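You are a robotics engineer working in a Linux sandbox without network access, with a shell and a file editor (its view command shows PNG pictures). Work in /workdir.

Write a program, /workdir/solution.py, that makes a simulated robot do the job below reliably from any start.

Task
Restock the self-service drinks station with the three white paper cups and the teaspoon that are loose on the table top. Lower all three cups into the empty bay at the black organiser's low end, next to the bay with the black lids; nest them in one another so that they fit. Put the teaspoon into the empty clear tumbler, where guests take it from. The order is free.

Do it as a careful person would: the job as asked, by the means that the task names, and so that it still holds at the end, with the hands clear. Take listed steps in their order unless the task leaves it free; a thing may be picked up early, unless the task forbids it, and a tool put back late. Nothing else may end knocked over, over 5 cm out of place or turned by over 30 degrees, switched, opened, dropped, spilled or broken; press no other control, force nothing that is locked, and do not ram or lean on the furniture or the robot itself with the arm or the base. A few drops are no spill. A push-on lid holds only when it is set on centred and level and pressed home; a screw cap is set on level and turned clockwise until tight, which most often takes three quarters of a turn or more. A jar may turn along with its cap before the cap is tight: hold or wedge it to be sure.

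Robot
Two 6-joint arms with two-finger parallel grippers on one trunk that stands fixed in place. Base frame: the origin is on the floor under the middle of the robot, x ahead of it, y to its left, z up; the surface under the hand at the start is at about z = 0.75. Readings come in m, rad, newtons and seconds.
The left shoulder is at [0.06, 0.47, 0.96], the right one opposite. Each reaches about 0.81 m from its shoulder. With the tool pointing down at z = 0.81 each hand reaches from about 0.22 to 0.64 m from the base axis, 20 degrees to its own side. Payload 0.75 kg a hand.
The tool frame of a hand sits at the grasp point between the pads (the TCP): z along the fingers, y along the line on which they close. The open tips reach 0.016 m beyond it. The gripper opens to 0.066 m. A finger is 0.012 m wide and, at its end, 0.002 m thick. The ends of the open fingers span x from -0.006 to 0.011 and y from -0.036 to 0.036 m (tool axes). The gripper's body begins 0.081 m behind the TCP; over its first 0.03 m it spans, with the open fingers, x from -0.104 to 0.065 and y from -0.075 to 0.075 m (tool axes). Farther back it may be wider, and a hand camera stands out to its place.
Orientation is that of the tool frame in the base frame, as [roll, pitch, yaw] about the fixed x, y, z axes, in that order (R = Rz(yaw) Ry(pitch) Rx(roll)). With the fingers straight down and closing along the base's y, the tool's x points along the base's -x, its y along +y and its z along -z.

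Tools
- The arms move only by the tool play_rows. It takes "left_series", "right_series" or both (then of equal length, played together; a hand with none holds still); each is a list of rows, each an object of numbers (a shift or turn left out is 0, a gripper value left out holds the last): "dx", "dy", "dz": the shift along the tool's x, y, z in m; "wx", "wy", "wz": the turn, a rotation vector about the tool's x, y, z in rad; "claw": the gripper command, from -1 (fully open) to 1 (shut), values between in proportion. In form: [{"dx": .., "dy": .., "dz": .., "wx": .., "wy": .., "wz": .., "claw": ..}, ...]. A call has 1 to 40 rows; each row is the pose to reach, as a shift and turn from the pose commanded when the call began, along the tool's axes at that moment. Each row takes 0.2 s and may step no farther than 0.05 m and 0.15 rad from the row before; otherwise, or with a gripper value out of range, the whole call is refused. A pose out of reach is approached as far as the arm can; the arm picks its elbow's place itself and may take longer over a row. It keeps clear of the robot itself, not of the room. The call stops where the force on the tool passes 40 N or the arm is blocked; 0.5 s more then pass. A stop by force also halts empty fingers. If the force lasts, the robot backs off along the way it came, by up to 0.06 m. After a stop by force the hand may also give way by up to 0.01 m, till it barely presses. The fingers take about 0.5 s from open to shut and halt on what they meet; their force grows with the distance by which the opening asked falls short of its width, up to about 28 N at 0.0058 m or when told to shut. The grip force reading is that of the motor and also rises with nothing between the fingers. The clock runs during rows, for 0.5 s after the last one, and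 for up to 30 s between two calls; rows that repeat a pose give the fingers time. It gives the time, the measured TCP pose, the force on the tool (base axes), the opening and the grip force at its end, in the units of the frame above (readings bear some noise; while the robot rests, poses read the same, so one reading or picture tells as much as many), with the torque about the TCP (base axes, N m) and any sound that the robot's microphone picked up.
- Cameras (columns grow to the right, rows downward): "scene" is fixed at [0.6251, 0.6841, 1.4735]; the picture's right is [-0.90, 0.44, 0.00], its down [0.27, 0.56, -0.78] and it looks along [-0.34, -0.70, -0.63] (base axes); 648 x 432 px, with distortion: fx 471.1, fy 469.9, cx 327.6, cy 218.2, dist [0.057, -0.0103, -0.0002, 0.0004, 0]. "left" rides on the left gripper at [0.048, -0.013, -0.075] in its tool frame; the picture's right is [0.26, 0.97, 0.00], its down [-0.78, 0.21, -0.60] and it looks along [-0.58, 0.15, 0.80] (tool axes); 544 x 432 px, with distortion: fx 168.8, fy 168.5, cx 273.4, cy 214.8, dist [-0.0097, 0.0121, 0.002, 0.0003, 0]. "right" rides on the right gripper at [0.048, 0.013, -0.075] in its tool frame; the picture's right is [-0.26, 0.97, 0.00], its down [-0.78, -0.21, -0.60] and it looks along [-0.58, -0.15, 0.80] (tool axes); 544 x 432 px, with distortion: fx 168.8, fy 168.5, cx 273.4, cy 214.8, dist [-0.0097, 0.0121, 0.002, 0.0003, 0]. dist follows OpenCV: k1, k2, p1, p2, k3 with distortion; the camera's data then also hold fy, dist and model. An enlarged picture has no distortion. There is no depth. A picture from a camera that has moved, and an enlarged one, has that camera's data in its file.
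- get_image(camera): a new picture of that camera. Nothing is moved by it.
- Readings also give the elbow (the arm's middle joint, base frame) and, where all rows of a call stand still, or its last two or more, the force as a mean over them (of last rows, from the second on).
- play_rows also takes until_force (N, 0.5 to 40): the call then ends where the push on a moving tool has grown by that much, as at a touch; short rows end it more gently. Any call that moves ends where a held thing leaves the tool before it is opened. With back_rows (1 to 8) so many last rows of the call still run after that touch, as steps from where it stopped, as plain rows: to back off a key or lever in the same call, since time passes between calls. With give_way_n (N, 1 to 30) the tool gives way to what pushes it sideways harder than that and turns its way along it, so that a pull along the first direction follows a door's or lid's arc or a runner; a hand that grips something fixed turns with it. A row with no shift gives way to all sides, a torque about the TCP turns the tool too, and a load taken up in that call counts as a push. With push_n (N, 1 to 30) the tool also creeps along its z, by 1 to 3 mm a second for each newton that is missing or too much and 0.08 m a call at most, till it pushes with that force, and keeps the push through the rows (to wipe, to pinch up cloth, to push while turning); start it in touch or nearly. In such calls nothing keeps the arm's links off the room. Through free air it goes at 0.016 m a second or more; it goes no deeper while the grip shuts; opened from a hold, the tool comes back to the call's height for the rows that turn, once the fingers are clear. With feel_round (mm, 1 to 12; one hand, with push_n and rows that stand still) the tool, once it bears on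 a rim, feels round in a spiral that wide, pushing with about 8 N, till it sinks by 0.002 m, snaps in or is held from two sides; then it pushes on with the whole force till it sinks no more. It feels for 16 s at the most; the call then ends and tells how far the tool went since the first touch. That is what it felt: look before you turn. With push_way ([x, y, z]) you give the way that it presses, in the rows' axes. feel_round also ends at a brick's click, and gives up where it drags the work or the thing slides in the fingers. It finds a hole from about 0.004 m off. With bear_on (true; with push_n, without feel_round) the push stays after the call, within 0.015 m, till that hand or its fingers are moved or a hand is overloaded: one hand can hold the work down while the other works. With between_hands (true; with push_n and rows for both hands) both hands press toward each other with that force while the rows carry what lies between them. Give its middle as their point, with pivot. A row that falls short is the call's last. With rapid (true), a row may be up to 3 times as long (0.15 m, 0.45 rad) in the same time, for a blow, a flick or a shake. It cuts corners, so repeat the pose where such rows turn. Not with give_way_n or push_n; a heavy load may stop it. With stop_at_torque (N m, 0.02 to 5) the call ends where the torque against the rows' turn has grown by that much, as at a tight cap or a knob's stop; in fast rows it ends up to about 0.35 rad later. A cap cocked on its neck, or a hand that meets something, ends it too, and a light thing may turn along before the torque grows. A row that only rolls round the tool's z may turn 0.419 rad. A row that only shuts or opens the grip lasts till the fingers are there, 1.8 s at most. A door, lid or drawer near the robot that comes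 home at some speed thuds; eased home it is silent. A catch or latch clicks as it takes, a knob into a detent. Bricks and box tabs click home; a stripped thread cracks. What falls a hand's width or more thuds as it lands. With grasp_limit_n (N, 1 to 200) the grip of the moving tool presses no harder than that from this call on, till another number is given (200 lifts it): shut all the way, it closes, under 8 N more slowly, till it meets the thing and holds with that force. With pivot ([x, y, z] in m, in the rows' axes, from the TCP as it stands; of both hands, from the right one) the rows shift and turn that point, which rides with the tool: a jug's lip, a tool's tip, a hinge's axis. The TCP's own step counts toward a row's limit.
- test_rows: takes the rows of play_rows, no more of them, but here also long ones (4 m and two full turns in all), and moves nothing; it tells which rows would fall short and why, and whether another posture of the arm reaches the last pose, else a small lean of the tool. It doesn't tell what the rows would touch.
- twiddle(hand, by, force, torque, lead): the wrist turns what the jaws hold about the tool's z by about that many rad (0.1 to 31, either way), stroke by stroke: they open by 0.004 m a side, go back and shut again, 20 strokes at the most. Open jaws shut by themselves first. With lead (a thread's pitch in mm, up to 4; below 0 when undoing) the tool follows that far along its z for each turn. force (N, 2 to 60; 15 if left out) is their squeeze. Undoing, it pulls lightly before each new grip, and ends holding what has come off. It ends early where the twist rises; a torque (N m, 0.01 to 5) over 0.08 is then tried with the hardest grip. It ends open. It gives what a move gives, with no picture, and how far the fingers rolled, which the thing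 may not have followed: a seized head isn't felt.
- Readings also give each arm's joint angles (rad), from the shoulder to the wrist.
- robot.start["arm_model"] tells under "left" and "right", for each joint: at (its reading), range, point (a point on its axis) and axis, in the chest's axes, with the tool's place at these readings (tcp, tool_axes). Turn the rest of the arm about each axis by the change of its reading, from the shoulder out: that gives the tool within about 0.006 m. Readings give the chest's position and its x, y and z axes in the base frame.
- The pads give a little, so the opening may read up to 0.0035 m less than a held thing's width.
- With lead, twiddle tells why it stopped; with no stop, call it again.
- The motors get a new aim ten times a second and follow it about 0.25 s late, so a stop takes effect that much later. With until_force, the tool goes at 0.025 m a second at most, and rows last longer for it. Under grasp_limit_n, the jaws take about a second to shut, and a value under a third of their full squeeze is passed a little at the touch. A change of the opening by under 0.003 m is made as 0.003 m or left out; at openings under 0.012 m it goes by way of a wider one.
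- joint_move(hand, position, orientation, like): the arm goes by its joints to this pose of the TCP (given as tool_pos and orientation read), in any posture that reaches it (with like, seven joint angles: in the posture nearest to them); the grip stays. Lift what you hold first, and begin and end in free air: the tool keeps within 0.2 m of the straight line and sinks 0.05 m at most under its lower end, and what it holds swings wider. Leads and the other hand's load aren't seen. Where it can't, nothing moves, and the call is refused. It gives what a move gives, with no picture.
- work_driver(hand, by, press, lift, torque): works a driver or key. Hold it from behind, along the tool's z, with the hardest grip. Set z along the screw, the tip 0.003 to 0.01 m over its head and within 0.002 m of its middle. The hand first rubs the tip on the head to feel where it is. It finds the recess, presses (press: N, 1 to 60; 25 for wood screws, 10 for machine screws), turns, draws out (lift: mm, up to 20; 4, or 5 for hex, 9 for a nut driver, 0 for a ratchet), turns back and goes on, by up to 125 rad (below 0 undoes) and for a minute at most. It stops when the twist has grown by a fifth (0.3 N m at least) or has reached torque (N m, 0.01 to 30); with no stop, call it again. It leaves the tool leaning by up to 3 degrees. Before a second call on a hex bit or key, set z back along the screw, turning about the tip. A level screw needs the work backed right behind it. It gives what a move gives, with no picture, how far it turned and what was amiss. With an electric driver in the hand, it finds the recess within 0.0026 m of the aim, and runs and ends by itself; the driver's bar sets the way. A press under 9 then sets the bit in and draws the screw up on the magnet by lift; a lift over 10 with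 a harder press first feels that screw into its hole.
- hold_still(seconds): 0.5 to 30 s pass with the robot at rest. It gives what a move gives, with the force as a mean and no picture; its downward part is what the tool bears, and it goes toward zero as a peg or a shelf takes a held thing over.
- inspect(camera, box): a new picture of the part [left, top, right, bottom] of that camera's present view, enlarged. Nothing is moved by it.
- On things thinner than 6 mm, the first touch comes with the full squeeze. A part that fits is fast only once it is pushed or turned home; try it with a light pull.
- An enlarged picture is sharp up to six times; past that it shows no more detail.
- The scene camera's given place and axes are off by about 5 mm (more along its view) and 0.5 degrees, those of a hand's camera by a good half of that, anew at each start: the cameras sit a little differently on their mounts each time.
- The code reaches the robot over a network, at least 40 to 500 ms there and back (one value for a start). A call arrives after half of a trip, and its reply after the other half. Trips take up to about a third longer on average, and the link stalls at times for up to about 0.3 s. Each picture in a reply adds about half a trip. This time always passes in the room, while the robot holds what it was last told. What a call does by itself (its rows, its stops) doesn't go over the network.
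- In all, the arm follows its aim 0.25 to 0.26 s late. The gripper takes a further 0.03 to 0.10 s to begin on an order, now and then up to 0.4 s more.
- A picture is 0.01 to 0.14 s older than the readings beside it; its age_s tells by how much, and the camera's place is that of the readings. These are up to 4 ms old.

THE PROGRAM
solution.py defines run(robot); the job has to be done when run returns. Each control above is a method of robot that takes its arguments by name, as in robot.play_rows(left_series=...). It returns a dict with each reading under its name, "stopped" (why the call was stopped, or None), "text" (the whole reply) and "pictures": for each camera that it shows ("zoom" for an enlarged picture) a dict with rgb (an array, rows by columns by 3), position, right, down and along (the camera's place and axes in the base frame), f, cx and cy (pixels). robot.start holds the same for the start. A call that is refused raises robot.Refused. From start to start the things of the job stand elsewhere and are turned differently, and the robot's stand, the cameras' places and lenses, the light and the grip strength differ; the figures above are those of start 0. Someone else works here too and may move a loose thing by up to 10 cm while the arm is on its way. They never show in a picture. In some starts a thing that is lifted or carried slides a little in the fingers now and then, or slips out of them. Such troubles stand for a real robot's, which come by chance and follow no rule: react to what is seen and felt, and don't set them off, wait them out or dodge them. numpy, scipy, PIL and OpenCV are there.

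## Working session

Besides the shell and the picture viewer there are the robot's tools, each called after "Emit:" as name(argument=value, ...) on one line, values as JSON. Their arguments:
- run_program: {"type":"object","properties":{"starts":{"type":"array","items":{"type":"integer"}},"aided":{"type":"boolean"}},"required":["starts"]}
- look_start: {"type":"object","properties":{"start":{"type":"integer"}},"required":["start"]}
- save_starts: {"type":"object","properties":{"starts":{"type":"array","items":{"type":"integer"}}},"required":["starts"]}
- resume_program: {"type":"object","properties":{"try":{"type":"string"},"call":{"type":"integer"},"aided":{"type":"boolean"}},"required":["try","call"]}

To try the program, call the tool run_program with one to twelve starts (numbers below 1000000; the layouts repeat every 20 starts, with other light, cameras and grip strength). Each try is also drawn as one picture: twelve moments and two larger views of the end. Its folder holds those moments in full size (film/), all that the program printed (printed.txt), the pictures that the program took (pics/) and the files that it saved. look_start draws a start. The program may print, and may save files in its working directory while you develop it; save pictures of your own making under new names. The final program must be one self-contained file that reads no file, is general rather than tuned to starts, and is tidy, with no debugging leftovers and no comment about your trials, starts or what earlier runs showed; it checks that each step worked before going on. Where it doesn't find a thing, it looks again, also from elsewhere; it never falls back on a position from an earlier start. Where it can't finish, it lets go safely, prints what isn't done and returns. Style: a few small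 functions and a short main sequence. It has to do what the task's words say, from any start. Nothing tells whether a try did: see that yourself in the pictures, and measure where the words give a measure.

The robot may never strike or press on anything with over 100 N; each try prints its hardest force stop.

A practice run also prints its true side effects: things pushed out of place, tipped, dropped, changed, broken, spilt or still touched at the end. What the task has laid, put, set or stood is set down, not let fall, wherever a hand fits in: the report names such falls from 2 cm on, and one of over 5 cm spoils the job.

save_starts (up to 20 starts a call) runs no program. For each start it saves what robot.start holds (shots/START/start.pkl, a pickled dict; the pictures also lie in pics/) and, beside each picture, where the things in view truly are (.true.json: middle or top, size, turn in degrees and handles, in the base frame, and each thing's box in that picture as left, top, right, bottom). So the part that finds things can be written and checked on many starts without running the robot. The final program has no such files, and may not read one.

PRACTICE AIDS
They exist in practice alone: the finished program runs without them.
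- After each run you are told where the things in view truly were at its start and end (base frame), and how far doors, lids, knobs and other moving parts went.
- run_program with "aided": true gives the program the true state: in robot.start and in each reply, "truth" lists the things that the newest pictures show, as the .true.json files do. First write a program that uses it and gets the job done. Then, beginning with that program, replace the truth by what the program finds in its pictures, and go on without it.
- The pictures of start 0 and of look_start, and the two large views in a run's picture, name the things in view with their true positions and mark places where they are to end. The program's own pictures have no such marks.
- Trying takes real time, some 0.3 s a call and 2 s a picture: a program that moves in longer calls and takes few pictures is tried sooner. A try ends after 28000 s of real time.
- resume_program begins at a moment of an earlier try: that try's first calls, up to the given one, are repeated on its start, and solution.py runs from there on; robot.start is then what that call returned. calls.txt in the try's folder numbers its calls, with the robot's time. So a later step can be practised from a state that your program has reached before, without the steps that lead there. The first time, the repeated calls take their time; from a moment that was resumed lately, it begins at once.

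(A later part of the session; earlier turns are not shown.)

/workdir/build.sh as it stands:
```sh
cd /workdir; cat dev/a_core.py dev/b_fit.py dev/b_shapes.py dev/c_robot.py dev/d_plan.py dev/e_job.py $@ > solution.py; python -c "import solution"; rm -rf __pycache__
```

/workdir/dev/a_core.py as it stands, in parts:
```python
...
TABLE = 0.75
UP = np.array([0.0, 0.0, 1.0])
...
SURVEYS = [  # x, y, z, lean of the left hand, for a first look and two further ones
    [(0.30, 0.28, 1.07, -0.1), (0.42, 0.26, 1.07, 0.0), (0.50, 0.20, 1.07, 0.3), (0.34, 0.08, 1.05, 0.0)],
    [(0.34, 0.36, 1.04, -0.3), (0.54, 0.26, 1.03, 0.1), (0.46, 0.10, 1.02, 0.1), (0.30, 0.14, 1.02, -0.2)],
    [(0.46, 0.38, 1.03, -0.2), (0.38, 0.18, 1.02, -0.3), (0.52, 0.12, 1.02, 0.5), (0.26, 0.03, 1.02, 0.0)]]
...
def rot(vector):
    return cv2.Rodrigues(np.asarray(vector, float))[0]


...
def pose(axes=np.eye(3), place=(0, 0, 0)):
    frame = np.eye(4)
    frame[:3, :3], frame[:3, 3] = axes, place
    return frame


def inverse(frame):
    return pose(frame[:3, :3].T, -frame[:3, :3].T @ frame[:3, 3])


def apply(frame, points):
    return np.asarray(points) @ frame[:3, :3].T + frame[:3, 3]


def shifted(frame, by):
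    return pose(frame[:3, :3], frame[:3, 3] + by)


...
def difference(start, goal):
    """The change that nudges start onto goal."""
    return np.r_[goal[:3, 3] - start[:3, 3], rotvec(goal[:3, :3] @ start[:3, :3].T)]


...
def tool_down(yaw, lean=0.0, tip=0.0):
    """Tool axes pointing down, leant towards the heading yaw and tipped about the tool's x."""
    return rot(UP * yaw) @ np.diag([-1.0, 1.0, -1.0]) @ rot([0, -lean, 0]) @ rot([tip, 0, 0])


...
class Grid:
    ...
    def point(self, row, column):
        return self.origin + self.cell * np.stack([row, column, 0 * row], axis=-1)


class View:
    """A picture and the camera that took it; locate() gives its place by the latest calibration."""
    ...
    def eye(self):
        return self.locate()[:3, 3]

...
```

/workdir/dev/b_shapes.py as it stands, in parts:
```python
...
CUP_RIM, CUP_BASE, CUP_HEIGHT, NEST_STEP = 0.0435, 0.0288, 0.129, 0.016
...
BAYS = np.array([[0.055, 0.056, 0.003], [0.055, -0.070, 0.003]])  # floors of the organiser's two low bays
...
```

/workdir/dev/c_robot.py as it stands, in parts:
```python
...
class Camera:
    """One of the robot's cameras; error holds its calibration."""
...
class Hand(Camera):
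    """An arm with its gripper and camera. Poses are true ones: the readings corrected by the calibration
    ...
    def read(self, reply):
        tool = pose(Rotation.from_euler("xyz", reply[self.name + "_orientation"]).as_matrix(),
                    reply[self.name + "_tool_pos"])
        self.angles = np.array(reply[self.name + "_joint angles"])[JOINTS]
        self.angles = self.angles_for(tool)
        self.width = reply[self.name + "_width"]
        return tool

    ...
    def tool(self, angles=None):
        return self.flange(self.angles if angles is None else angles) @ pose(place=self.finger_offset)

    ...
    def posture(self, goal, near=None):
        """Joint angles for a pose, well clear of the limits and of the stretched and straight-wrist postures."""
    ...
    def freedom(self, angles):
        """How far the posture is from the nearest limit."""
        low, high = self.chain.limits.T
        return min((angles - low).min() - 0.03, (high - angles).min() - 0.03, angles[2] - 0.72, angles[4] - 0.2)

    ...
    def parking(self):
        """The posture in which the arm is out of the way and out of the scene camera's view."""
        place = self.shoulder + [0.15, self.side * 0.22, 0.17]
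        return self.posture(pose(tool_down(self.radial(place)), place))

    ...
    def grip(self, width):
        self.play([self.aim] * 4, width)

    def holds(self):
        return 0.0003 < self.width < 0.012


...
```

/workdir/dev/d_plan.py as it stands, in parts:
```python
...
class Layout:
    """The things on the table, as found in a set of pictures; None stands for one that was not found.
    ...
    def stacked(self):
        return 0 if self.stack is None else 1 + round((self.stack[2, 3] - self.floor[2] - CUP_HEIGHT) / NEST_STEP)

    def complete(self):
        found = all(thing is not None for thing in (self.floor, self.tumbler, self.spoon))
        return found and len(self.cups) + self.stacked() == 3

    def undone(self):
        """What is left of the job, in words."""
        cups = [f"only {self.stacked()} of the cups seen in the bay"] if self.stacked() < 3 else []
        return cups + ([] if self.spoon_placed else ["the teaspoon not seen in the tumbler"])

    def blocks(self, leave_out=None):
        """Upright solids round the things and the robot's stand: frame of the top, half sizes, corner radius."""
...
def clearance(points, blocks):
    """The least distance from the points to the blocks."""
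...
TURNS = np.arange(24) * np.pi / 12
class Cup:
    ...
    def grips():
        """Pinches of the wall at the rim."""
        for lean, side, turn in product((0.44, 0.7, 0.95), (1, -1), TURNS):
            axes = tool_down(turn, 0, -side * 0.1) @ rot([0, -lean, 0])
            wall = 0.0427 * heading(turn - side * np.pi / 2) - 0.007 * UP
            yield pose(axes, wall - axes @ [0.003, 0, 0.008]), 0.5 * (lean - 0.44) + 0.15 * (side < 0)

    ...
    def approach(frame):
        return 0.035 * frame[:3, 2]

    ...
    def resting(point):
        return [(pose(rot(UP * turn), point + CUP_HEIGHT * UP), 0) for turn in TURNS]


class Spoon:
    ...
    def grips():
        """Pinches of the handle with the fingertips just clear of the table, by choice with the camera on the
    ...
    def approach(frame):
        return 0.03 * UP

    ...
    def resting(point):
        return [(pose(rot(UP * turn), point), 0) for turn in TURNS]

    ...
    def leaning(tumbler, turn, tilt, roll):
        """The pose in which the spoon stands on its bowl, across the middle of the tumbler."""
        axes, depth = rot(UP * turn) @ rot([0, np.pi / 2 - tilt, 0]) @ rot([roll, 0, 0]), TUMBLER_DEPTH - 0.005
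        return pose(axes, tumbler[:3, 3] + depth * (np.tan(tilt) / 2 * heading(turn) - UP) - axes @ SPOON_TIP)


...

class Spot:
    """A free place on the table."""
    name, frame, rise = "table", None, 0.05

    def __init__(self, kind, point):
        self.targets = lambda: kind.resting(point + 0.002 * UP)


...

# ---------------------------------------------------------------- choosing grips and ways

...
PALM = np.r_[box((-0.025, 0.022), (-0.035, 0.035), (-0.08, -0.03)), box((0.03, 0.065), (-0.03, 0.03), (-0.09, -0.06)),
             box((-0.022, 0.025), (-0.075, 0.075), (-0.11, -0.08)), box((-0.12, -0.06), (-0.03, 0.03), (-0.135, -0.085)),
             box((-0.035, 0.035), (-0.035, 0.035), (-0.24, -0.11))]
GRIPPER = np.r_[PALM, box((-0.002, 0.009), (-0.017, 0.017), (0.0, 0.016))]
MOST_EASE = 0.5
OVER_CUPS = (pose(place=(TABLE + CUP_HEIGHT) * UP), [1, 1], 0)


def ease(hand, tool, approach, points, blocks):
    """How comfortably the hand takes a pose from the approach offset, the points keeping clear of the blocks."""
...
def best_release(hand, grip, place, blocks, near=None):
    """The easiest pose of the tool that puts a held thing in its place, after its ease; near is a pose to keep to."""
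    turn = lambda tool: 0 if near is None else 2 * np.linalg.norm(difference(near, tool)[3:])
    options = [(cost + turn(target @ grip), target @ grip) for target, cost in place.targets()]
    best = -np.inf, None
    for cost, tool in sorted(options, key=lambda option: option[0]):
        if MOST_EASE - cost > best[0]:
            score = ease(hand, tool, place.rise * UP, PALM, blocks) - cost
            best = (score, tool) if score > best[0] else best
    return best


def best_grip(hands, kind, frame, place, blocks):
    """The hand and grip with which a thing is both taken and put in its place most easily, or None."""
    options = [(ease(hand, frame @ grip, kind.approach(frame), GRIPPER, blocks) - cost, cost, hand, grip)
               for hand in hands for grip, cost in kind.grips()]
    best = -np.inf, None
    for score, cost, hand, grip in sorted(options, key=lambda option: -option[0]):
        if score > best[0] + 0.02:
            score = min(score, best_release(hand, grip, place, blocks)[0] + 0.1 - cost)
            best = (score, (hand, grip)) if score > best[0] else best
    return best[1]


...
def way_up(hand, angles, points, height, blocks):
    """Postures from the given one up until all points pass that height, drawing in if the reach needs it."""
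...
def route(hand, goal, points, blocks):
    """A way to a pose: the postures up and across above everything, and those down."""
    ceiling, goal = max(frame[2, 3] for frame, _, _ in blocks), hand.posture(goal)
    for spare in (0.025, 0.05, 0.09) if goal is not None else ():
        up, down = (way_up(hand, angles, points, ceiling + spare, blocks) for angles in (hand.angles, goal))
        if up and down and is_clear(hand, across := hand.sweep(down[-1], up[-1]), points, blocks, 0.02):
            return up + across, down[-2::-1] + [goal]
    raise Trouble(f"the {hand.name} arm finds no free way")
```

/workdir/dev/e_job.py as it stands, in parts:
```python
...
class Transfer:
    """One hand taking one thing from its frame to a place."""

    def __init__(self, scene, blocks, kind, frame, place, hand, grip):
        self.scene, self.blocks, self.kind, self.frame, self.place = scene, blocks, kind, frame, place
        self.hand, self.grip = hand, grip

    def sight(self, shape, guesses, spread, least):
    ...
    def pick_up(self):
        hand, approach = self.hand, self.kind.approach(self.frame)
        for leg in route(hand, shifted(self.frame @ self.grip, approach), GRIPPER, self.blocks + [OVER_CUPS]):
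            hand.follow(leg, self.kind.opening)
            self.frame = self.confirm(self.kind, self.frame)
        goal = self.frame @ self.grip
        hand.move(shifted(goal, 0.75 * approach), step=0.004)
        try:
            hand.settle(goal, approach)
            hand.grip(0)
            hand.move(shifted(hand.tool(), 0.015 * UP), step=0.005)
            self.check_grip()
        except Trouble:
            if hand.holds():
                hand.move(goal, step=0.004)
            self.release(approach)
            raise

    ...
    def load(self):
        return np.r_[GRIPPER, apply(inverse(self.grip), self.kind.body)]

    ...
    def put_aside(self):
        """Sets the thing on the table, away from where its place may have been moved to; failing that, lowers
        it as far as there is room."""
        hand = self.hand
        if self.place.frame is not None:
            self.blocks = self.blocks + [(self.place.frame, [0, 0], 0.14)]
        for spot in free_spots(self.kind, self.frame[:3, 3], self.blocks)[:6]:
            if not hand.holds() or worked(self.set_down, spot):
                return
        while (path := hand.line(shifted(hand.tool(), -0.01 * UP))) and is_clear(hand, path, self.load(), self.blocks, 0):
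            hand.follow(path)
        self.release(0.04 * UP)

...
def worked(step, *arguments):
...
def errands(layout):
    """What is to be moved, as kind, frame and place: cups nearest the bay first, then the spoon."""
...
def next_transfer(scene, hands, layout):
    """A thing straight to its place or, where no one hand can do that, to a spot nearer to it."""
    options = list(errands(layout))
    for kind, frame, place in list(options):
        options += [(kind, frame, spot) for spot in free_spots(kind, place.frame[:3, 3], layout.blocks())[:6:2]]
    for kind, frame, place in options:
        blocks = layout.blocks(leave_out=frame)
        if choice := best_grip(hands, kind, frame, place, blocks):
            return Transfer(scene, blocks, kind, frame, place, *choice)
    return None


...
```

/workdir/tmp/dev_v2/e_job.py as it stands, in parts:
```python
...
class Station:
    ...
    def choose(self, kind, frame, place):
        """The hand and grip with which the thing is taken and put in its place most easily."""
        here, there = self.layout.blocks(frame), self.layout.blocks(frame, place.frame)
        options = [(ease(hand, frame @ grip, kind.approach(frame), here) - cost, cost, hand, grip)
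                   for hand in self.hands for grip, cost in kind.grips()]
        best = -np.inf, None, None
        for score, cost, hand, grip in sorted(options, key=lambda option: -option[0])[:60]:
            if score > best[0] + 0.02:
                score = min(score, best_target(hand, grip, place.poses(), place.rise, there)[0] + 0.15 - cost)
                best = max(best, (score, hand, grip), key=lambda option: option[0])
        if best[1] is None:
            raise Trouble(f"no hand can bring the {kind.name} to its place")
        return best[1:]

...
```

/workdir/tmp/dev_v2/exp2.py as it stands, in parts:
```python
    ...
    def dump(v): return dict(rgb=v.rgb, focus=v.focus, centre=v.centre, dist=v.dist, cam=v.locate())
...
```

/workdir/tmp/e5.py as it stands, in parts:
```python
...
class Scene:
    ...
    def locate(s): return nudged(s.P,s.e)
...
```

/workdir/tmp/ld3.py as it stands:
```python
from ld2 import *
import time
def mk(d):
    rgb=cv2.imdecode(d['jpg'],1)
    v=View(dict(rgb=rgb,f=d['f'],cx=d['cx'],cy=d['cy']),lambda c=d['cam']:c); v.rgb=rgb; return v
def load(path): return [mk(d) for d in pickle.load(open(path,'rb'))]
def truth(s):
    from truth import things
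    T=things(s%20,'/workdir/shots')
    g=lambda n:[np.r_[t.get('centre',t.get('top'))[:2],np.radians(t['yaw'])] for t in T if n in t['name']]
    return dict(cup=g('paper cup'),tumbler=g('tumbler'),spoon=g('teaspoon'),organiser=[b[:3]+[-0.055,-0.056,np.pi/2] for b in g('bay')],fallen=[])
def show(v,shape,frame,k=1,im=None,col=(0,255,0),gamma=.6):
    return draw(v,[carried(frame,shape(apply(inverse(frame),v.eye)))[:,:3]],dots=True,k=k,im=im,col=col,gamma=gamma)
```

```bash
cd /workdir
python - <<'E'
def edit(p,*pairs):
    s=open(p).read()
    for a,b in pairs:
        assert s.count(a)==1,(p,a,s.count(a)); s=s.replace(a,b)
    open(p,'w').write(s)
edit('/workdir/dev/d_plan.py',("OVER_CUPS = (pose(place=(TABLE + CUP_HEIGHT) * UP), [1, 1], 0)\n",""),
('''    ceiling, goal = max(frame[2, 3] for frame, _, _ in blocks), hand.posture(goal)
''','''    ceiling, goal = max(TABLE + CUP_HEIGHT, *(frame[2, 3] for frame, _, _ in blocks)), hand.posture(goal)
    everything = [(pose(place=ceiling * UP), [1, 1], 0)]
'''),("up[-1]), points, blocks, 0.02)","up[-1]), points, everything, 0.02)"))
edit('/workdir/dev/e_job.py',("self.blocks + [OVER_CUPS]","self.blocks"))
E
cat > dev/debug.py <<'E'


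import pickle, time, traceback, builtins
np.set_printoptions(suppress=True, precision=3, linewidth=200)
def log(*a):
    with open('log.txt', 'a') as f: builtins.print(*a, file=f)
def print(*a):
    log('>>', D['call'], *a); builtins.print(D['call'], *a)
_init = View.__init__
def _view_init(self, picture, locate):
    _init(self, picture, locate); self.picture = picture
View.__init__ = _view_init
def _dump(v): return dict(jpg=cv2.imencode('.jpg', v.picture['rgb'], [1, 97])[1], f=v.picture['f'], cx=v.picture['cx'], cy=v.picture['cy'], cam=v.locate())
D = dict(n=0, call=0, t=0, truth={}, last=None, views=[], fmax=0, widths=[])
class Proxy:
    def __init__(self, robot): self.r = robot; self.start = robot.start; self.Refused = robot.Refused
    def __getattr__(self, name):
        def call(**kw):
            reply = getattr(self.r, name)(**kw)
            D['call'] += 1; D['t'] = reply.get('t', D['t']); D['last'] = reply
            for h in ('left', 'right'):
                if h + '_series' in kw:
                    f = np.linalg.norm(reply[h + '_ft_force'])
                    if f > 34: log('      force', D['call'], h, round(f), reply[h + '_joint angles'])
                    if reply[h + '_width'] < 0.012: D['widths'].append(reply[h + '_width'])
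            if reply.get('stopped'): log('   STOP', D['call'], reply['stopped'], '|', reply['text'][:300].replace('\n', ' '))
            elif 'ound' in reply['text'] or 'thud' in reply['text']: log('   SOUND', D['call'], [l for l in reply['text'].split('\n') if 'ound' in l or 'thud' in l][:2])
            T = [t for t in reply.get('truth', []) if t['name'] in ('paper cup', 'teaspoon', 'tumbler') or 'bay' in t['name']]
            for t in T:
                p = np.array(t.get('centre', t.get('top')))
                old = D['truth'].setdefault(t['name'], [])
                if not any(np.linalg.norm(p - o) < 0.003 for o in old):
                    old.append(p); log('      truth', D['call'], name, t['name'], p, 'tilt', t.get('tilt'), 'yaw', t.get('yaw'), t.get('foot_top_z'))
            return reply
        return call
def _save(tag, views, **more):
    D['n'] += 1
    pickle.dump(dict(views=[_dump(v) for v in views], **more), open(f'{D["n"]:03d}_{tag}.pkl', 'wb'))
    return D['n']
_likely = likely
def likely(found, least):
    D.setdefault('scores', []).append(np.round(sorted([s for s, _ in found], reverse=True)[:2], 2)); return _likely(found, least)
_layout = Layout.__init__
def _layout_init(self, views, *a):
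    D['scores'] = []; t0 = time.process_time(); _layout(self, views, *a)
    f = lambda x: None if x is None else x[:3, 3]
    log(f'[{_save("survey", views)}] call {D["call"]} t {D["t"]:.0f} cpu {time.process_time() - t0:.0f} cups', *[np.r_[c[:3, 3], c[2, 2]] for c in self.cups], 'stack', f(self.stack), 'bay', self.floor, 'tumbler', f(self.tumbler), 'spoon', f(self.spoon), 'scores', *D['scores'], '' if self.complete() else 'INCOMPLETE')
Layout.__init__ = _layout_init
_look = Camera.look_at
def _look2(self, points, least=1.0):
    views = _look(self, points, least); D['views'] = D['views'][-30:] + views; return views
Camera.look_at = _look2
_sight = Transfer.sight
def _sight2(self, shape, guesses, spread, least):
    name = [k for k, v in globals().items() if v is shape][0]; D['views'] = []; D['scores'] = []
    new = _sight(self, shape, guesses, spread, least); frame = guesses[0]
    n = _save(name, D['views'], frame=frame, new=frame if new is None else new, tool=self.hand.tool(), spread=spread)
    log(f'  [{n}] call {D["call"]} {name}', *(['NOT SEEN'] if new is None else ['d', np.round(difference(frame, new) * 1000).astype(int), 'at', new[:3, 3]]), 'score', D['scores'][-1], 'w', self.hand.width)
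    return new
Transfer.sight = _sight2
_next = next_transfer
def next_transfer(*a):
    t0 = time.process_time(); T = _next(*a)
    if T: log('  plan', T.kind.name, T.place.name, T.hand.name, 'q', T.hand.posture(T.frame @ T.grip), 'tool z', T.grip[:3, 2], 'cpu', round(time.process_time() - t0))
    return T
_settle = Hand.settle
def _settle2(self, goal, approach):
    _settle(self, goal, approach); log('  settled', np.round(difference(goal, self.tool()) * 1000, 1))
Hand.settle = _settle2
_grip = Hand.grip
def _grip2(self, width):
    _grip(self, width); log('  grip', width, 'call', D['call'], 'w', self.width, 'tool', self.tool()[:3, 3], 'q', self.angles, 'F', D['last'][self.name + '_ft_force'], 'widths', D['widths']); D['widths'] = []
Hand.grip = _grip2
_calibrate = calibrate
def calibrate(scene, hands):
    _calibrate(scene, hands); log('cal', scene.error, *[np.r_[h.error[:6], h.finger_offset] for h in hands])
    pickle.dump([scene.error] + [(h.error, h.finger_offset) for h in hands], open('cal.pk', 'wb'))
_run = run
def run(robot):
    try: _run(Proxy(robot))
    except Exception: print(traceback.format_exc())
E
cat > tmp/p2.py <<'E'
from ld3 import *
class R: start=pickle.load(open('/workdir/shots/0/start.pkl','rb'))
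H=[Hand(R,'left'),Hand(R,'right')]
def layout(s):
    T=truth(s); L=Layout.__new__(Layout)
    o=T['organiser'][0]; L.organiser=pose(place=[*o[:2],.75]); L.bay=BAYS[0]; L.floor=apply(L.organiser,L.bay); L.tumbler=pose(place=[*T['tumbler'][0][:2],.841]); L.cups=[pose(place=[*c[:2],.879]) for c in T['cup']]; L.stack=None
    L.spoon=pose(rot(UP*T['spoon'][0][2]),[*T['spoon'][0][:2],.75]); L.spoon_placed=False
    return L
def sim(L,tag,verbose=True):
    for k in range(8):
        if not L.undone(): return True
        t0=time.time(); X=next_transfer(None,H,L); t1=time.time()-t0
        if X is None: print(tag,'no plan',round(t1)); return False
        h,g,f=X.hand,X.grip,X.frame
        try:
            h.angles=h.parking(); r0=route(h,shifted(f@g,X.kind.approach(f)),GRIPPER,X.blocks)
            q=h.angles=h.posture(shifted(f@g,0.015*UP))
            sc,t=best_release(h,g,X.place,X.blocks)
            r=route(h,shifted(t@np.eye(4),X.place.rise*UP),X.load(),X.blocks)
            h.angles=h.posture(shifted(t,.04*UP)); up=way_up(h,h.angles,GRIPPER,TABLE+.24,X.blocks)
            e=t@inverse(g)
            if verbose or X.place.frame is None or up is None: print(tag,X.kind.name,X.place.name,h.name,g[:3,2],g[0,0].round(1),q,h.posture(t),round(sc,2),'tilt',np.arccos(-e[2,0]).round(2),'minelbow',min(a[2] for a in sum(r,[])+sum(r0,[])).round(2),'NOUP' if up is None else '',round(t1,1),flush=True)
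        except Trouble as e: print(tag,X.kind.name,e); return False
        if X.kind is Cup:
            L.cups=[c for c in L.cups if c is not f]
            if X.place.frame is None: L.cups.append(pose(place=[*e[:2,3],.879]))
            else: L.stack=pose(place=L.floor+(.129+.016*L.stacked())*UP)
        else: L.spoon=e; L.spoon_placed=X.place.frame is not None
if __name__=='__main__':
    for s in map(int,sys.argv[1:]):
        L=layout(s)
        if s>2: L.cups=[]; L.stack=pose(place=L.floor+.161*UP)
        sim(L,s)
E
sh build.sh dev/debug.py; cd tmp; python p2.py `seq 0 19`
python - <<'E'
from p2 import *
for h in H:
    for S in SURVEYS: print([None if (q:=h.posture(pose(tool_down(0,l),[x,h.side*y,z]))) is None else round(h.freedom(q),2) for x,y,z,l in S])
E
```

```text
0 cup organiser left [-0.02 -0.43 -0.9 ] 0.3 [ 0.52  0.31  1.79  0.52  0.9  -1.64] [ 0.54  0.65  1.25  0.18  0.82 -0.62] 0.25 tilt 1.57 minelbow 1.0  3.1
0 cup stack left [ 0.09  0.64 -0.76] -0.3 [ 0.66  0.59  1.43 -0.6   1.53  2.08] [ 0.41  0.57  1.42  0.73  0.75 -1.38] 0.37 tilt 1.57 minelbow 0.89  4.5
0 cup stack left [ 0.26  0.6  -0.76] -0.4 [ 1.17  0.46  1.66 -0.49  1.56  2.32] [ 0.41  0.55  1.4   0.7   0.78 -1.34] 0.32 tilt 1.57 minelbow 1.11  3.5
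0 teaspoon tumbler right [ 0.15 -0.   -0.99] 1.0 [0.89 0.9  1.08 0.13 1.25 0.91] [ 0.3   0.69  1.51  1.02  1.17 -2.08] 0.39 tilt 0.52 minelbow 1.05  1.2
1 cup organiser left [ 0.43 -0.02 -0.9 ] -0.9 [ 0.86  0.38  1.67 -0.45  0.81  0.84] [ 0.45  0.57  1.4   0.24  0.77 -0.75] 0.41 tilt 1.57 minelbow 0.92  1.8
1 cup stack left [ 0.39  0.2  -0.9 ] -0.9 [ 0.71 -0.02  2.26 -0.59  0.81  1.34] [ 0.45  0.54  1.37  0.23  0.82 -0.74] 0.3 tilt 1.57 minelbow 1.03  2.0
1 cup stack left [-0.02 -0.43 -0.9 ] 0.3 [ 0.62 -0.19  2.45  0.59  0.72 -1.65] [ 0.45  0.53  1.34  0.22  0.86 -0.73] 0.24 tilt 1.57 minelbow 0.98  3.2
1 teaspoon table right [-0.15  0.   -0.99] -1.0 [1.1  0.7  1.48 0.05 1.11 0.26] [0.75 0.73 1.47 0.11 0.82 2.52] 0.38 tilt 1.57 minelbow 1.18  2.5
1 teaspoon tumbler right [ 0.15 -0.   -0.99] 1.0 [ 0.82  0.91  1.06 -0.07  1.31 -0.46] [ 0.72  0.84  1.23 -1.09  0.62  1.5 ] 0.26 tilt 0.52 minelbow 0.91  1.3
2 cup organiser left [ 0.43  0.09 -0.9 ] -0.9 [ 0.87  0.25  1.88 -0.53  0.86  1.17] [ 0.45  0.57  1.4   0.24  0.77 -0.75] 0.41 tilt 1.57 minelbow 0.92  1.7
2 cup stack left [ 0.39  0.2  -0.9 ] -0.9 [ 0.55  0.13  2.07 -0.55  0.78  1.16] [ 0.45  0.54  1.37  0.23  0.82 -0.74] 0.3 tilt 1.57 minelbow 1.03  2.4
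2 cup stack left [-0.02 -0.43 -0.9 ] 0.3 [ 0.66 -0.31  2.56  0.58  0.71 -1.61] [ 0.45  0.53  1.34  0.22  0.86 -0.73] 0.24 tilt 1.57 minelbow 0.98  3.1
2 teaspoon table right [-0.15 -0.2  -0.97] 1.0 [ 1.14  0.83  1.22  0.23  1.22 -1.24] [ 0.82  0.76  1.42 -0.06  0.72  1.13] 0.4 tilt 1.57 minelbow 0.88  1.1
2 teaspoon tumbler right [ 0.15 -0.   -0.99] 1.0 [0.75 0.97 0.93 0.13 1.32 0.97] [ 0.81  0.67  1.56 -1.11  1.02  2.01] 0.38 tilt 0.52 minelbow 0.9  1.3
3 teaspoon tumbler right [ 0.3  -0.   -0.96] 1.0 [0.99 0.77 1.38 0.01 1.3  0.03] [ 0.45  0.81  1.19  0.72  0.61 -1.08] 0.28 tilt 0.52 minelbow 1.07  2.1
4 teaspoon tumbler right [ 0.43 -0.   -0.9 ] 0.9 [ 0.98  0.85  1.26 -0.2   0.61 -2.74] [ 0.56  0.59  1.53 -0.69  0.71  1.28] 0.43 tilt 0.52 minelbow 0.99  0.7
5 teaspoon tumbler right [ 0.3  -0.   -0.96] 1.0 [0.81 0.7  1.5  0.37 0.85 1.73] [ 0.68  0.81  1.19 -0.6   0.52  0.85] 0.26 tilt 0.52 minelbow 1.08  1.3
6 teaspoon tumbler left [ 0.3  -0.   -0.96] 1.0 [0.71 0.73 1.44 0.36 0.88 1.76] [ 0.87  1.03  0.91  1.15  0.42 -1.34] -0.15 tilt 0.2 minelbow 0.83  10.8
7 teaspoon tumbler left [ 0.15 -0.   -0.99] 1.0 [0.83 0.57 1.74 0.16 0.92 0.88] [ 0.87  1.04  0.9  -1.07  0.35  1.22] -0.06 tilt 0.36 minelbow 0.83  10.3
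8 teaspoon table right [-0.15  0.   -0.99] 1.0 [ 1.19  0.86  1.15  0.08  1.26 -2.64] [ 0.84  0.86  1.22 -0.01  0.92  0.06] 0.33 tilt 1.57 minelbow 0.78  2.2
8 teaspoon table right [-0.15  0.   -0.99] 1.0 [ 0.84  0.83  1.21 -0.01  0.95  0.06] [ 0.84  0.86  1.22 -0.01  0.92  0.06] 0.33 tilt 1.57 minelbow 0.95  2.3
8 teaspoon table right [-0.15  0.   -0.99] 1.0 [ 0.84  0.83  1.21 -0.01  0.95  0.06] [ 0.84  0.86  1.22 -0.01  0.92  0.06] 0.33 tilt 1.57 minelbow 0.95  2.2
8 teaspoon table right [-0.15  0.   -0.99] 1.0 [ 0.84  0.83  1.21 -0.01  0.95  0.06] [ 0.84  0.86  1.22 -0.01  0.92  0.06] 0.33 tilt 1.57 minelbow 0.95  2.3
8 teaspoon table right [-0.15  0.   -0.99] 1.0 [ 0.84  0.83  1.21 -0.01  0.95  0.06] [ 0.84  0.86  1.22 -0.01  0.92  0.06] 0.33 tilt 1.57 minelbow 0.95  2.3
8 teaspoon table right [-0.15  0.   -0.99] 1.0 [ 0.84  0.83  1.21 -0.01  0.95  0.06] [ 0.84  0.86  1.22 -0.01  0.92  0.06] 0.33 tilt 1.57 minelbow 0.95  2.2
8 teaspoon table right [-0.15  0.   -0.99] 1.0 [ 0.84  0.83  1.21 -0.01  0.95  0.06] [ 0.84  0.86  1.22 -0.01  0.92  0.06] 0.33 tilt 1.57 minelbow 0.95  2.3
8 teaspoon table right [-0.15  0.   -0.99] 1.0 [ 0.84  0.83  1.21 -0.01  0.95  0.06] [ 0.84  0.86  1.22 -0.01  0.92  0.06] 0.33 tilt 1.57 minelbow 0.95  2.3
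9 teaspoon tumbler right [ 0.3  -0.   -0.96] 1.0 [ 1.03  0.71  1.48 -0.04  1.25 -0.12] [ 0.43  0.79  1.23  0.75  0.61 -1.14] 0.33 tilt 0.52 minelbow 1.12  1.6
10 teaspoon tumbler right [ 0.15 -0.   -0.99] 1.0 [ 0.95  0.54  1.8  -0.21  0.78 -1.7 ] [ 0.68  0.8   1.3  -1.14  0.57  1.53] 0.27 tilt 0.52 minelbow 1.07  1.0
11 teaspoon tumbler right [ 0.15 -0.   -0.99] 1.0 [0.77 0.86 1.17 0.1  1.23 0.66] [ 0.77  0.64  1.61 -1.24  0.79  1.92] 0.38 tilt 0.52 minelbow 0.9  1.2
12 teaspoon tumbler right [ 0.3   0.19 -0.94] 1.0 [1.13 0.71 1.49 0.4  0.72 2.65] [ 0.68  0.66  1.48 -0.97  0.76  1.46] 0.41 tilt 0.52 minelbow 1.15  2.6
13 teaspoon tumbler right [ 0.15 -0.   -0.99] 1.0 [0.93 0.73 1.42 0.05 1.14 0.26] [ 0.39  0.69  1.51  1.15  0.92 -1.92] 0.38 tilt 0.52 minelbow 1.13  1.0
14 teaspoon table right [-0.15 -0.2  -0.97] 1.0 [ 1.16  0.89  1.11  0.27  1.18 -0.85] [0.7  0.7  1.54 0.18 0.69 0.33] 0.47 tilt 1.57 minelbow 1.11  2.3
14 teaspoon tumbler right [ 0.15 -0.   -0.99] 1.0 [0.72 0.91 1.05 0.07 1.31 0.44] [ 0.25  0.66  1.57  1.21  0.82 -1.91] 0.38 tilt 0.52 minelbow 1.02  1.1
15 teaspoon table left [ 0.    0.2  -0.98] 1.0 [0.81 0.94 1.01 0.05 1.   1.32] [ 1.05  1.02  0.88 -0.06  1.04  1.86] 0.08 tilt 1.57 minelbow 0.86  1.2
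15 teaspoon tumbler right [ 0.15 -0.   -0.99] 1.0 [0.91 0.93 1.02 0.02 1.34 0.12] [ 0.91  0.62  1.65 -1.2   0.89  2.  ] 0.38 tilt 0.52 minelbow 0.99  1.1
16 teaspoon tumbler right [ 0.15 -0.   -0.99] 1.0 [0.89 0.78 1.31 0.01 1.19 0.05] [ 0.5   0.86  1.18  1.01  0.5  -1.31] 0.21 tilt 0.52 minelbow 1.0  1.3
17 teaspoon tumbler right [ 0.15 -0.   -0.99] 1.0 [0.96 0.91 1.06 0.11 1.28 0.76] [ 0.87  0.7   1.5  -1.24  0.69  1.79] 0.37 tilt 0.52 minelbow 1.02  1.3
18 teaspoon tumbler right [ 0.3   0.19 -0.94] 1.0 [ 1.07  0.87  1.19 -0.33  0.85 -1.59] [ 0.74  0.68  1.45 -0.77  1.32  1.98] 0.4 tilt 0.52 minelbow 0.94  5.2
19 teaspoon tumbler right [ 0.15  0.2  -0.97] 1.0 [ 1.24  1.04  0.81 -0.24  1.37 -0.29] [ 0.41  0.82  1.25  1.13  0.56 -1.62] 0.25 tilt 0.52 minelbow 0.8  10.6
[np.float64(0.5), np.float64(0.51), np.float64(0.3), np.float64(0.25)]
[np.float64(0.41), np.float64(0.14), None, np.float64(0.53)]
[np.float64(0.41), np.float64(0.36), np.float64(0.28), np.float64(0.35)]
[np.float64(0.5), np.float64(0.51), np.float64(0.3), np.float64(0.25)]
[np.float64(0.41), np.float64(0.14), None, np.float64(0.53)]
[np.float64(0.41), np.float64(0.36), np.float64(0.28), np.float64(0.35)]
```

```bash
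cd /workdir/tmp; cat > p3.py <<'E'
from p2 import *
L=layout(8); L.cups=[]; L.stack=pose(place=L.floor+.161*UP)
h=H[1]; G=[(g,c) for g,c in Spoon.grips()][::3]
B=L.blocks()
for g,c in G:
    row=[]
    for tilt in (0.63,0.52,0.36,0.2):
        best=(-9,None)
        for turn in TURNS:
            t=Spoon.leaning(L.tumbler,turn,tilt,0)@g
            cl=min(clearance(apply(shifted(t,z*UP),PALM),B) for z in (0,.095))
            q=[h.posture(shifted(t,z*UP)) for z in (0,.095)]
            if any(x is None for x in q): continue
            f=min(map(h.freedom,q))
            s=min(f-0.08,(cl-.008)*20)
            if s>best[0]: best=(s,f'f{f:.2f} cl{cl*1000:3.0f} {q[0][2:]} {q[1][2:]}')
        row.append(best[1])
    print('side',g[0,0].round(1),'lean',g[0,2].round(2)); [print('    ',r) for r in row if r]
E
python p3.py
```

```text
side 0.8 lean 0.56
     f0.23 cl 30 [ 1.16  0.28  0.43 -0.37] [ 1.03  0.19  0.66 -0.27]
side 0.9 lean 0.43
     f0.25 cl 26 [ 1.09 -0.25  0.46  0.34] [ 0.97 -0.17  0.69  0.25]
     f0.26 cl 23 [ 1.22  1.05  0.46 -1.32] [ 1.13  0.75  0.6  -0.98]
side 1.0 lean 0.3
     f0.20 cl 19 [ 1.04 -0.23  0.48  0.32] [ 0.92 -0.17  0.71  0.24]
     f0.27 cl 18 [ 1.17  0.99  0.47 -1.26] [ 1.08  0.71  0.61 -0.94]
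     f0.28 cl 16 [ 1.14 -1.33  0.74  1.75] [ 1.08 -1.14  0.81  1.48]
side 1.0 lean 0.15
     f0.17 cl 11 [ 1.   -0.64  0.58  0.9 ] [ 0.89 -0.49  0.77  0.71]
     f0.27 cl 11 [ 1.13 -0.95  0.47  1.21] [ 1.04 -0.69  0.62  0.91]
     f0.25 cl 11 [ 1.09 -1.31  0.73  1.72] [ 1.04 -1.11  0.81  1.45]
     f0.09 cl  8 [ 0.85 -1.37  1.09  1.84] [ 0.83 -1.28  1.13  1.64]
side 1.0 lean 0.0
     f0.18 cl  3 [ 0.97 -1.05  0.74  1.47] [ 0.9  -0.88  0.85  1.23]
     f0.22 cl  4 [ 1.06 -1.29  0.73  1.69] [ 1.01 -1.09  0.8   1.43]
     f0.06 cl  3 [ 0.82 -1.35  1.07  1.81] [ 0.8  -1.26  1.12  1.62]
     f0.04 cl  1 [ 0.86 -1.55  1.14  1.97] [ 0.89 -1.48  1.15  1.8 ]
side 1.0 lean -0.15
     f0.20 cl -4 [ 1.07 -1.38  0.73  1.78] [ 1.04 -1.19  0.79  1.52]
     f0.04 cl -3 [ 0.79 -1.34  1.07  1.8 ] [ 0.78 -1.25  1.11  1.62]
     f0.02 cl -4 [ 0.83 -1.54  1.13  1.96] [ 0.86 -1.47  1.14  1.79]
     f0.13 cl -6 [ 1.2  -2.01  1.02  2.36] [ 1.26 -1.92  0.97  2.2 ]
side -0.8 lean 0.56
     f0.02 cl 26 [0.93 0.14 0.71 2.91] [0.74 0.11 0.96 2.95]
     f0.27 cl 23 [1.12 0.65 0.57 2.21] [0.99 0.49 0.77 2.41]
side -0.9 lean 0.43
     f0.21 cl 19 [1.06 0.61 0.59 2.26] [0.93 0.47 0.79 2.44]
     f0.25 cl 15 [ 1.07 -1.04  0.75 -1.66] [ 0.97 -0.87  0.87 -1.9 ]
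side -1.0 lean 0.3
     f0.04 cl 11 [0.92 0.15 0.65 2.9 ] [0.76 0.12 0.89 2.94]
     f0.17 cl 12 [ 1.01 -0.58  0.61 -2.29] [ 0.89 -0.45  0.81 -2.46]
     f0.21 cl 10 [ 1.02 -1.01  0.75 -1.7 ] [ 0.93 -0.85  0.88 -1.94]
     f0.27 cl  7 [ 1.15 -1.36  0.74 -1.36] [ 1.1  -1.16  0.8  -1.63]
side -1.0 lean 0.15
     f0.02 cl  3 [ 0.87 -0.77  0.81 -1.94] [ 0.74 -0.65  0.98 -2.13]
     f0.18 cl  3 [ 0.98 -0.99  0.75 -1.73] [ 0.9  -0.83  0.88 -1.96]
     f0.25 cl  2 [ 1.11 -1.33  0.73 -1.39] [ 1.06 -1.14  0.8  -1.66]
     f0.08 cl -2 [ 0.86 -1.37  1.09 -1.29] [ 0.84 -1.29  1.13 -1.48]
side -1.0 lean 0.0
     f0.21 cl -5 [ 1.   -1.08  0.73 -1.64] [ 0.93 -0.91  0.84 -1.88]
     f0.22 cl -5 [ 1.08 -1.31  0.73 -1.42] [ 1.04 -1.12  0.79 -1.68]
     f0.05 cl -6 [ 0.82 -1.36  1.07 -1.31] [ 0.81 -1.27  1.12 -1.49]
     f0.18 cl -7 [ 1.21 -1.85  0.9  -0.9 ] [ 1.24 -1.72  0.87 -1.11]
side -1.0 lean -0.15
     f0.01 cl-13 [ 0.76 -1.2   1.04 -1.44] [ 0.73 -1.11  1.12 -1.63]
     f0.03 cl-13 [ 0.8  -1.35  1.07 -1.32] [ 0.8  -1.26  1.11 -1.5 ]
     f0.17 cl-12 [ 1.18 -1.84  0.89 -0.92] [ 1.21 -1.7   0.86 -1.13]
     f0.13 cl -9 [ 1.5  -2.89  0.84 -0.16] [ 1.56 -2.84  0.68 -0.23]
```

```bash
cd /workdir
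cat > tmp/ed.py <<'E'
def edit(p,*pairs):
    p='/workdir/dev/'+p; s=open(p).read()
    for a,b in pairs:
        assert s.count(a)==1,(p,a,s.count(a)); s=s.replace(a,b)
    open(p,'w').write(s)
def between(p,a,b):
    s=open('/workdir/dev/'+p).read(); i=s.index(a); return s[i:s.index(b,i) if b else None]
E
cd tmp; python - <<'E'
from ed import *
edit('d_plan.py',(between('d_plan.py','class Spot:','# ---------------------------------------------------------------- choosing'),
'''class Stopover:
    """A free spot in front of the robot, by choice one from which a hand easily takes the thing on to its place."""
    name, frame, rise = "table", None, 0.05

    def __init__(self, hands, kind, place, blocks):
        onward = [(best_release(hand, grip, place, blocks)[0] - cost, hand, grip)
                  for hand in hands for grip, cost in kind.grips()]
        onward = sorted(onward, key=lambda option: -option[0])[:5]
        points = [np.array([x, y, TABLE + 0.002]) for x, y in product((0.30, 0.36, 0.42), np.arange(-0.12, 0.3, 0.06))]
        frames = [frame for point in points if clearance(point[None] - UP, blocks) > 0.085
                  for frame, _ in kind.resting(point)]
        scores = [max(min(score, ease(hand, frame @ grip, kind.approach(frame), GRIPPER, blocks))
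                      for score, hand, grip in onward) for frame in frames]
        self.options = [(frame, min(MOST_EASE - score, 2)) for frame, score in zip(frames, scores)]

    def targets(self):
        return self.options


'''),
('''    turn = lambda tool: 0 if near is None else 2 * np.linalg.norm(difference(near, tool)[3:])
    options = [(cost + turn(target @ grip), target @ grip) for target, cost in place.targets()]
''','''    detour = lambda tool: 0 if near is None else np.linalg.norm(difference(near, tool) * [20, 20, 20, 2, 2, 2])
    options = [(cost + detour(target @ grip), target @ grip) for target, cost in place.targets()]
'''))
edit('e_job.py',
(between('e_job.py','        hand = self.hand\n        if self.place.frame is not None:','        while (path'),
'''        hand = self.hand
        if self.place.frame is not None:
            self.blocks = self.blocks + [(shifted(self.place.frame, -0.07 * UP), [0, 0], 0.14)]
            self.place = Stopover(self.hands, self.kind, self.place, self.blocks)
        if any(not hand.holds() or worked(self.set_down, self.place) for _ in range(3)):
            return
'''),
('''    def __init__(self, scene, blocks, kind, frame, place, hand, grip):
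        self.scene, self.blocks, self.kind, self.frame, self.place = scene, blocks, kind, frame, place
        self.hand, self.grip = hand, grip
''','''    def __init__(self, scene, hands, blocks, kind, frame, place):
        self.scene, self.hands, self.blocks, self.kind, self.frame, self.place = scene, hands, blocks, kind, frame, place
        self.hand, self.grip = best_grip(hands, kind, frame, place, blocks)
'''),
(between('e_job.py','    options = list(errands(layout))','def run('),
'''    for direct, (kind, frame, place) in product((True, False), errands(layout)):
        blocks = layout.blocks(leave_out=frame)
        transfer = Transfer(scene, hands, blocks, kind, frame, place if direct else Stopover(hands, kind, place, blocks))
        if transfer.hand is not None:
            return transfer
    return None


'''),
("to a spot nearer to it.","to a stopover."))
edit('d_plan.py',('''    best = -np.inf, None
    for score, cost, hand, grip in''','''    best = -np.inf, None, None
    for score, cost, hand, grip in'''),
('''            best = (score, (hand, grip)) if score > best[0] else best
    return best[1]''','''            best = (score, hand, grip) if score > best[0] else best
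    return best[1:]'''),("most easily, or None.","most easily, if any."))
edit('a_core.py',("(0.46, 0.10, 1.02, 0.1)","(0.44, 0.12, 1.02, 0.3)"),("(0.54, 0.26, 1.03, 0.1)","(0.53, 0.27, 1.03, 0.25)"))
E
cd ..; sh build.sh dev/debug.py; cd tmp; python p2.py 8 14 15 1 | grep -v cup
```

```text
8 teaspoon table left [-0.15  0.   -0.99] 1.0 [ 1.15  0.69  1.49  0.18  0.93 -1.44] [ 1.04  0.67  1.58  0.    0.74 -0.01] 0.16 tilt 1.57 minelbow 1.27  43.3
8 teaspoon tumbler right [ 0.43 -0.   -0.9 ] 0.9 [0.96 0.84 1.26 0.52 0.91 1.71] [ 0.68  0.85  1.09 -0.25  0.46  0.34] 0.14 tilt 0.36 minelbow 0.97  2.2
14 teaspoon table right [-0.15 -0.2  -0.97] 1.0 [ 1.16  0.89  1.11  0.27  1.18 -0.85] [ 0.88  0.62  1.7   0.33  0.86 -0.9 ] 0.35 tilt 1.57 minelbow 1.11  35.3
14 teaspoon tumbler right [ 0.15 -0.   -0.99] 1.0 [ 1.04  0.66  1.56 -0.09  1.06 -0.49] [ 0.25  0.66  1.57  1.21  0.82 -1.91] 0.38 tilt 0.52 minelbow 1.28  0.9
15 teaspoon table left [ 0.    0.2  -0.98] 1.0 [0.81 0.94 1.01 0.05 1.   1.32] [ 0.97  0.8   1.34  0.21  1.08 -0.45] 0.19 tilt 1.57 minelbow 1.0  31.7
15 teaspoon tumbler right [ 0.43 -0.   -0.9 ] 0.9 [1.   0.77 1.41 0.51 0.72 1.95] [ 0.52  0.59  1.54  0.72  0.83 -1.51] 0.42 tilt 0.52 minelbow 1.17  1.3
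1 teaspoon table left [-0.15  0.   -0.99] 1.0 [ 1.18  0.93  1.01  0.15  1.14 -1.2 ] [ 1.04  0.67  1.58  0.06  0.74 -0.31] 0.23 tilt 1.57 minelbow 1.01  50.8
1 teaspoon tumbler right [ 0.43 -0.   -0.9 ] 0.9 [1.   0.77 1.41 0.51 0.72 1.95] [ 0.47  0.8   1.2   0.72  0.6  -1.07] 0.21 tilt 0.36 minelbow 1.08  2.2
```

```bash
cd /workdir/tmp; python - <<'E'
from ed import *
edit('d_plan.py',("def __init__(self, hands, kind, place, blocks):\n        onward","def __init__(self, hands, kind, place, blocks, keep_off=()):\n        onward"),
("clearance(point[None] - UP, blocks) > 0.085","clearance(point[None] - UP, [*blocks, *keep_off]) > 0.085"))
edit('e_job.py',('''            self.blocks = self.blocks + [(shifted(self.place.frame, -0.07 * UP), [0, 0], 0.14)]
            self.place = Stopover(self.hands, self.kind, self.place, self.blocks)
''','''            keep_off = [(self.place.frame, [0, 0], 0.14)]
            self.place = Stopover(self.hands, self.kind, self.place, self.blocks, keep_off)
            self.blocks = self.blocks + keep_off
'''))
E
cd ..; sh build.sh dev/debug.py; sed -n '/^class Transfer/,/^def worked/p' solution.py
```

```text
class Transfer:
    """One hand taking one thing from its frame to a place."""

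    def __init__(self, scene, hands, blocks, kind, frame, place):
        self.scene, self.hands, self.blocks, self.kind, self.frame, self.place = scene, hands, blocks, kind, frame, place
        self.hand, self.grip = best_grip(hands, kind, frame, place, blocks)

    def sight(self, shape, guesses, spread, least):
        """The exact pose of a thing near one of the guesses, from new close pictures; None if it is not there."""
        outline = np.concatenate([apply(guess, shape(apply(inverse(guess), self.scene.given[:3, 3]))[:, :3])
                                  for guess in guesses])
        around = np.concatenate([outline + 0.01 * way for way in np.r_[np.eye(3), -np.eye(3)]])
        views = self.hand.look_at(around) + self.scene.look_at(around)
        frames = [fit(views, shape, guess, spread) for guess in guesses]
        doubts = [0.25 * np.linalg.norm(difference(guesses[0], guess)[3:]) for guess in guesses]
        return likeliest([(support(views, shape, frame)[:2] @ [1, 0.5] - doubt, frame)
                          for frame, doubt in zip(frames, doubts)], least)

    def confirm(self, thing, frame):
        """The exact pose of a thing that ought to stand at the frame."""
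        frame = self.sight(thing.shape, [frame], thing.spread, thing.least)
        if frame is None:
            raise Trouble(f"the {thing.name} is no longer where it was")
        return frame

    def check_grip(self, must_see=True):
        """Measures how the thing sits in the fingers, in which it may have swung or slid."""
        tool = self.hand.tool()
        guesses = [tool @ pose(rot([0, swing, 0])) @ inverse(self.grip) for swing in (0, -0.17, 0.17, -0.34, 0.34)]
        frame = self.sight(self.kind.shape, guesses, self.kind.spread_held, 0.55) if self.hand.holds() else None
        if frame is not None:
            self.grip = inverse(frame) @ tool
        elif must_see:
            raise Trouble(f"the {self.kind.name} is not seen in the {self.hand.name} hand")

    def pick_up(self):
        hand, approach = self.hand, self.kind.approach(self.frame)
        for leg in route(hand, shifted(self.frame @ self.grip, approach), GRIPPER, self.blocks):
            hand.follow(leg, self.kind.opening)
            self.frame = self.confirm(self.kind, self.frame)
        goal = self.frame @ self.grip
        hand.move(shifted(goal, 0.75 * approach), step=0.004)
        try:
            hand.settle(goal, approach)
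            hand.grip(0)
            hand.move(shifted(hand.tool(), 0.015 * UP), step=0.005)
            self.check_grip()
        except Trouble:
            if hand.holds():
                hand.move(goal, step=0.004)
            self.release(approach)
            raise

    def aim_at(self, place, near=None):
        """The pose of the tool at which the thing is to be let go."""
        tool = best_release(self.hand, self.grip, place, self.blocks, near)[1]
        if tool is None:
            raise Trouble(f"the {self.hand.name} hand cannot bring the {self.kind.name} to the {place.name}")
        return tool

    def load(self):
        return np.r_[GRIPPER, apply(inverse(self.grip), self.kind.body)]

    def set_down(self, place):
        hand, goal = self.hand, self.aim_at(place)
        hand.follow(sum(route(hand, shifted(goal, place.rise * UP), self.load(), self.blocks), []))
        if place.frame is not None:
            place.frame = self.confirm(place, place.frame)
        for heights in ((place.rise - 0.008, 0.035), (0.027,)):
            self.check_grip(must_see=place.frame is not None)
            goal = self.aim_at(place, near=goal)
            for height in heights:
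                hand.move(shifted(goal, height * UP), step=0.006)
        try:
            hand.settle(goal, 0.03 * UP)
        except Trouble:
            if np.linalg.norm(difference(hand.tool(), goal)[:3]) > 0.01:
                raise
        self.release(0.04 * UP)

    def release(self, away):
        self.hand.grip(0.022)
        self.hand.move(shifted(self.hand.tool(), away), step=0.007)

    def put_aside(self):
        """Sets the thing on the table, away from where its place may have been moved to; failing that, lowers
        it as far as there is room."""
        hand = self.hand
        if self.place.frame is not None:
            keep_off = [(self.place.frame, [0, 0], 0.14)]
            self.place = Stopover(self.hands, self.kind, self.place, self.blocks, keep_off)
            self.blocks = self.blocks + keep_off
        if any(not hand.holds() or worked(self.set_down, self.place) for _ in range(3)):
            return
        while (path := hand.line(shifted(hand.tool(), -0.01 * UP))) and is_clear(hand, path, self.load(), self.blocks, 0):
            hand.follow(path)
        self.release(0.04 * UP)

    def rise(self):
        path = way_up(self.hand, self.hand.angles, GRIPPER, TABLE + 0.24, self.blocks)
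        if path is None:
            raise Trouble(f"the {self.hand.name} arm finds no way up")
        self.hand.follow(path)

    def carry_out(self):
        """Ends with the hand empty and parked, however the steps went."""
        worked(self.pick_up)
        for _ in range(2):
            if self.hand.holds():
                worked(self.set_down, self.place)
        if self.hand.holds():
            worked(self.put_aside)
        if not any(worked(self.rise) for _ in range(3)):
            raise Trouble(f"the {self.hand.name} arm is stuck")
        self.hand.park()


def worked(step, *arguments):
```

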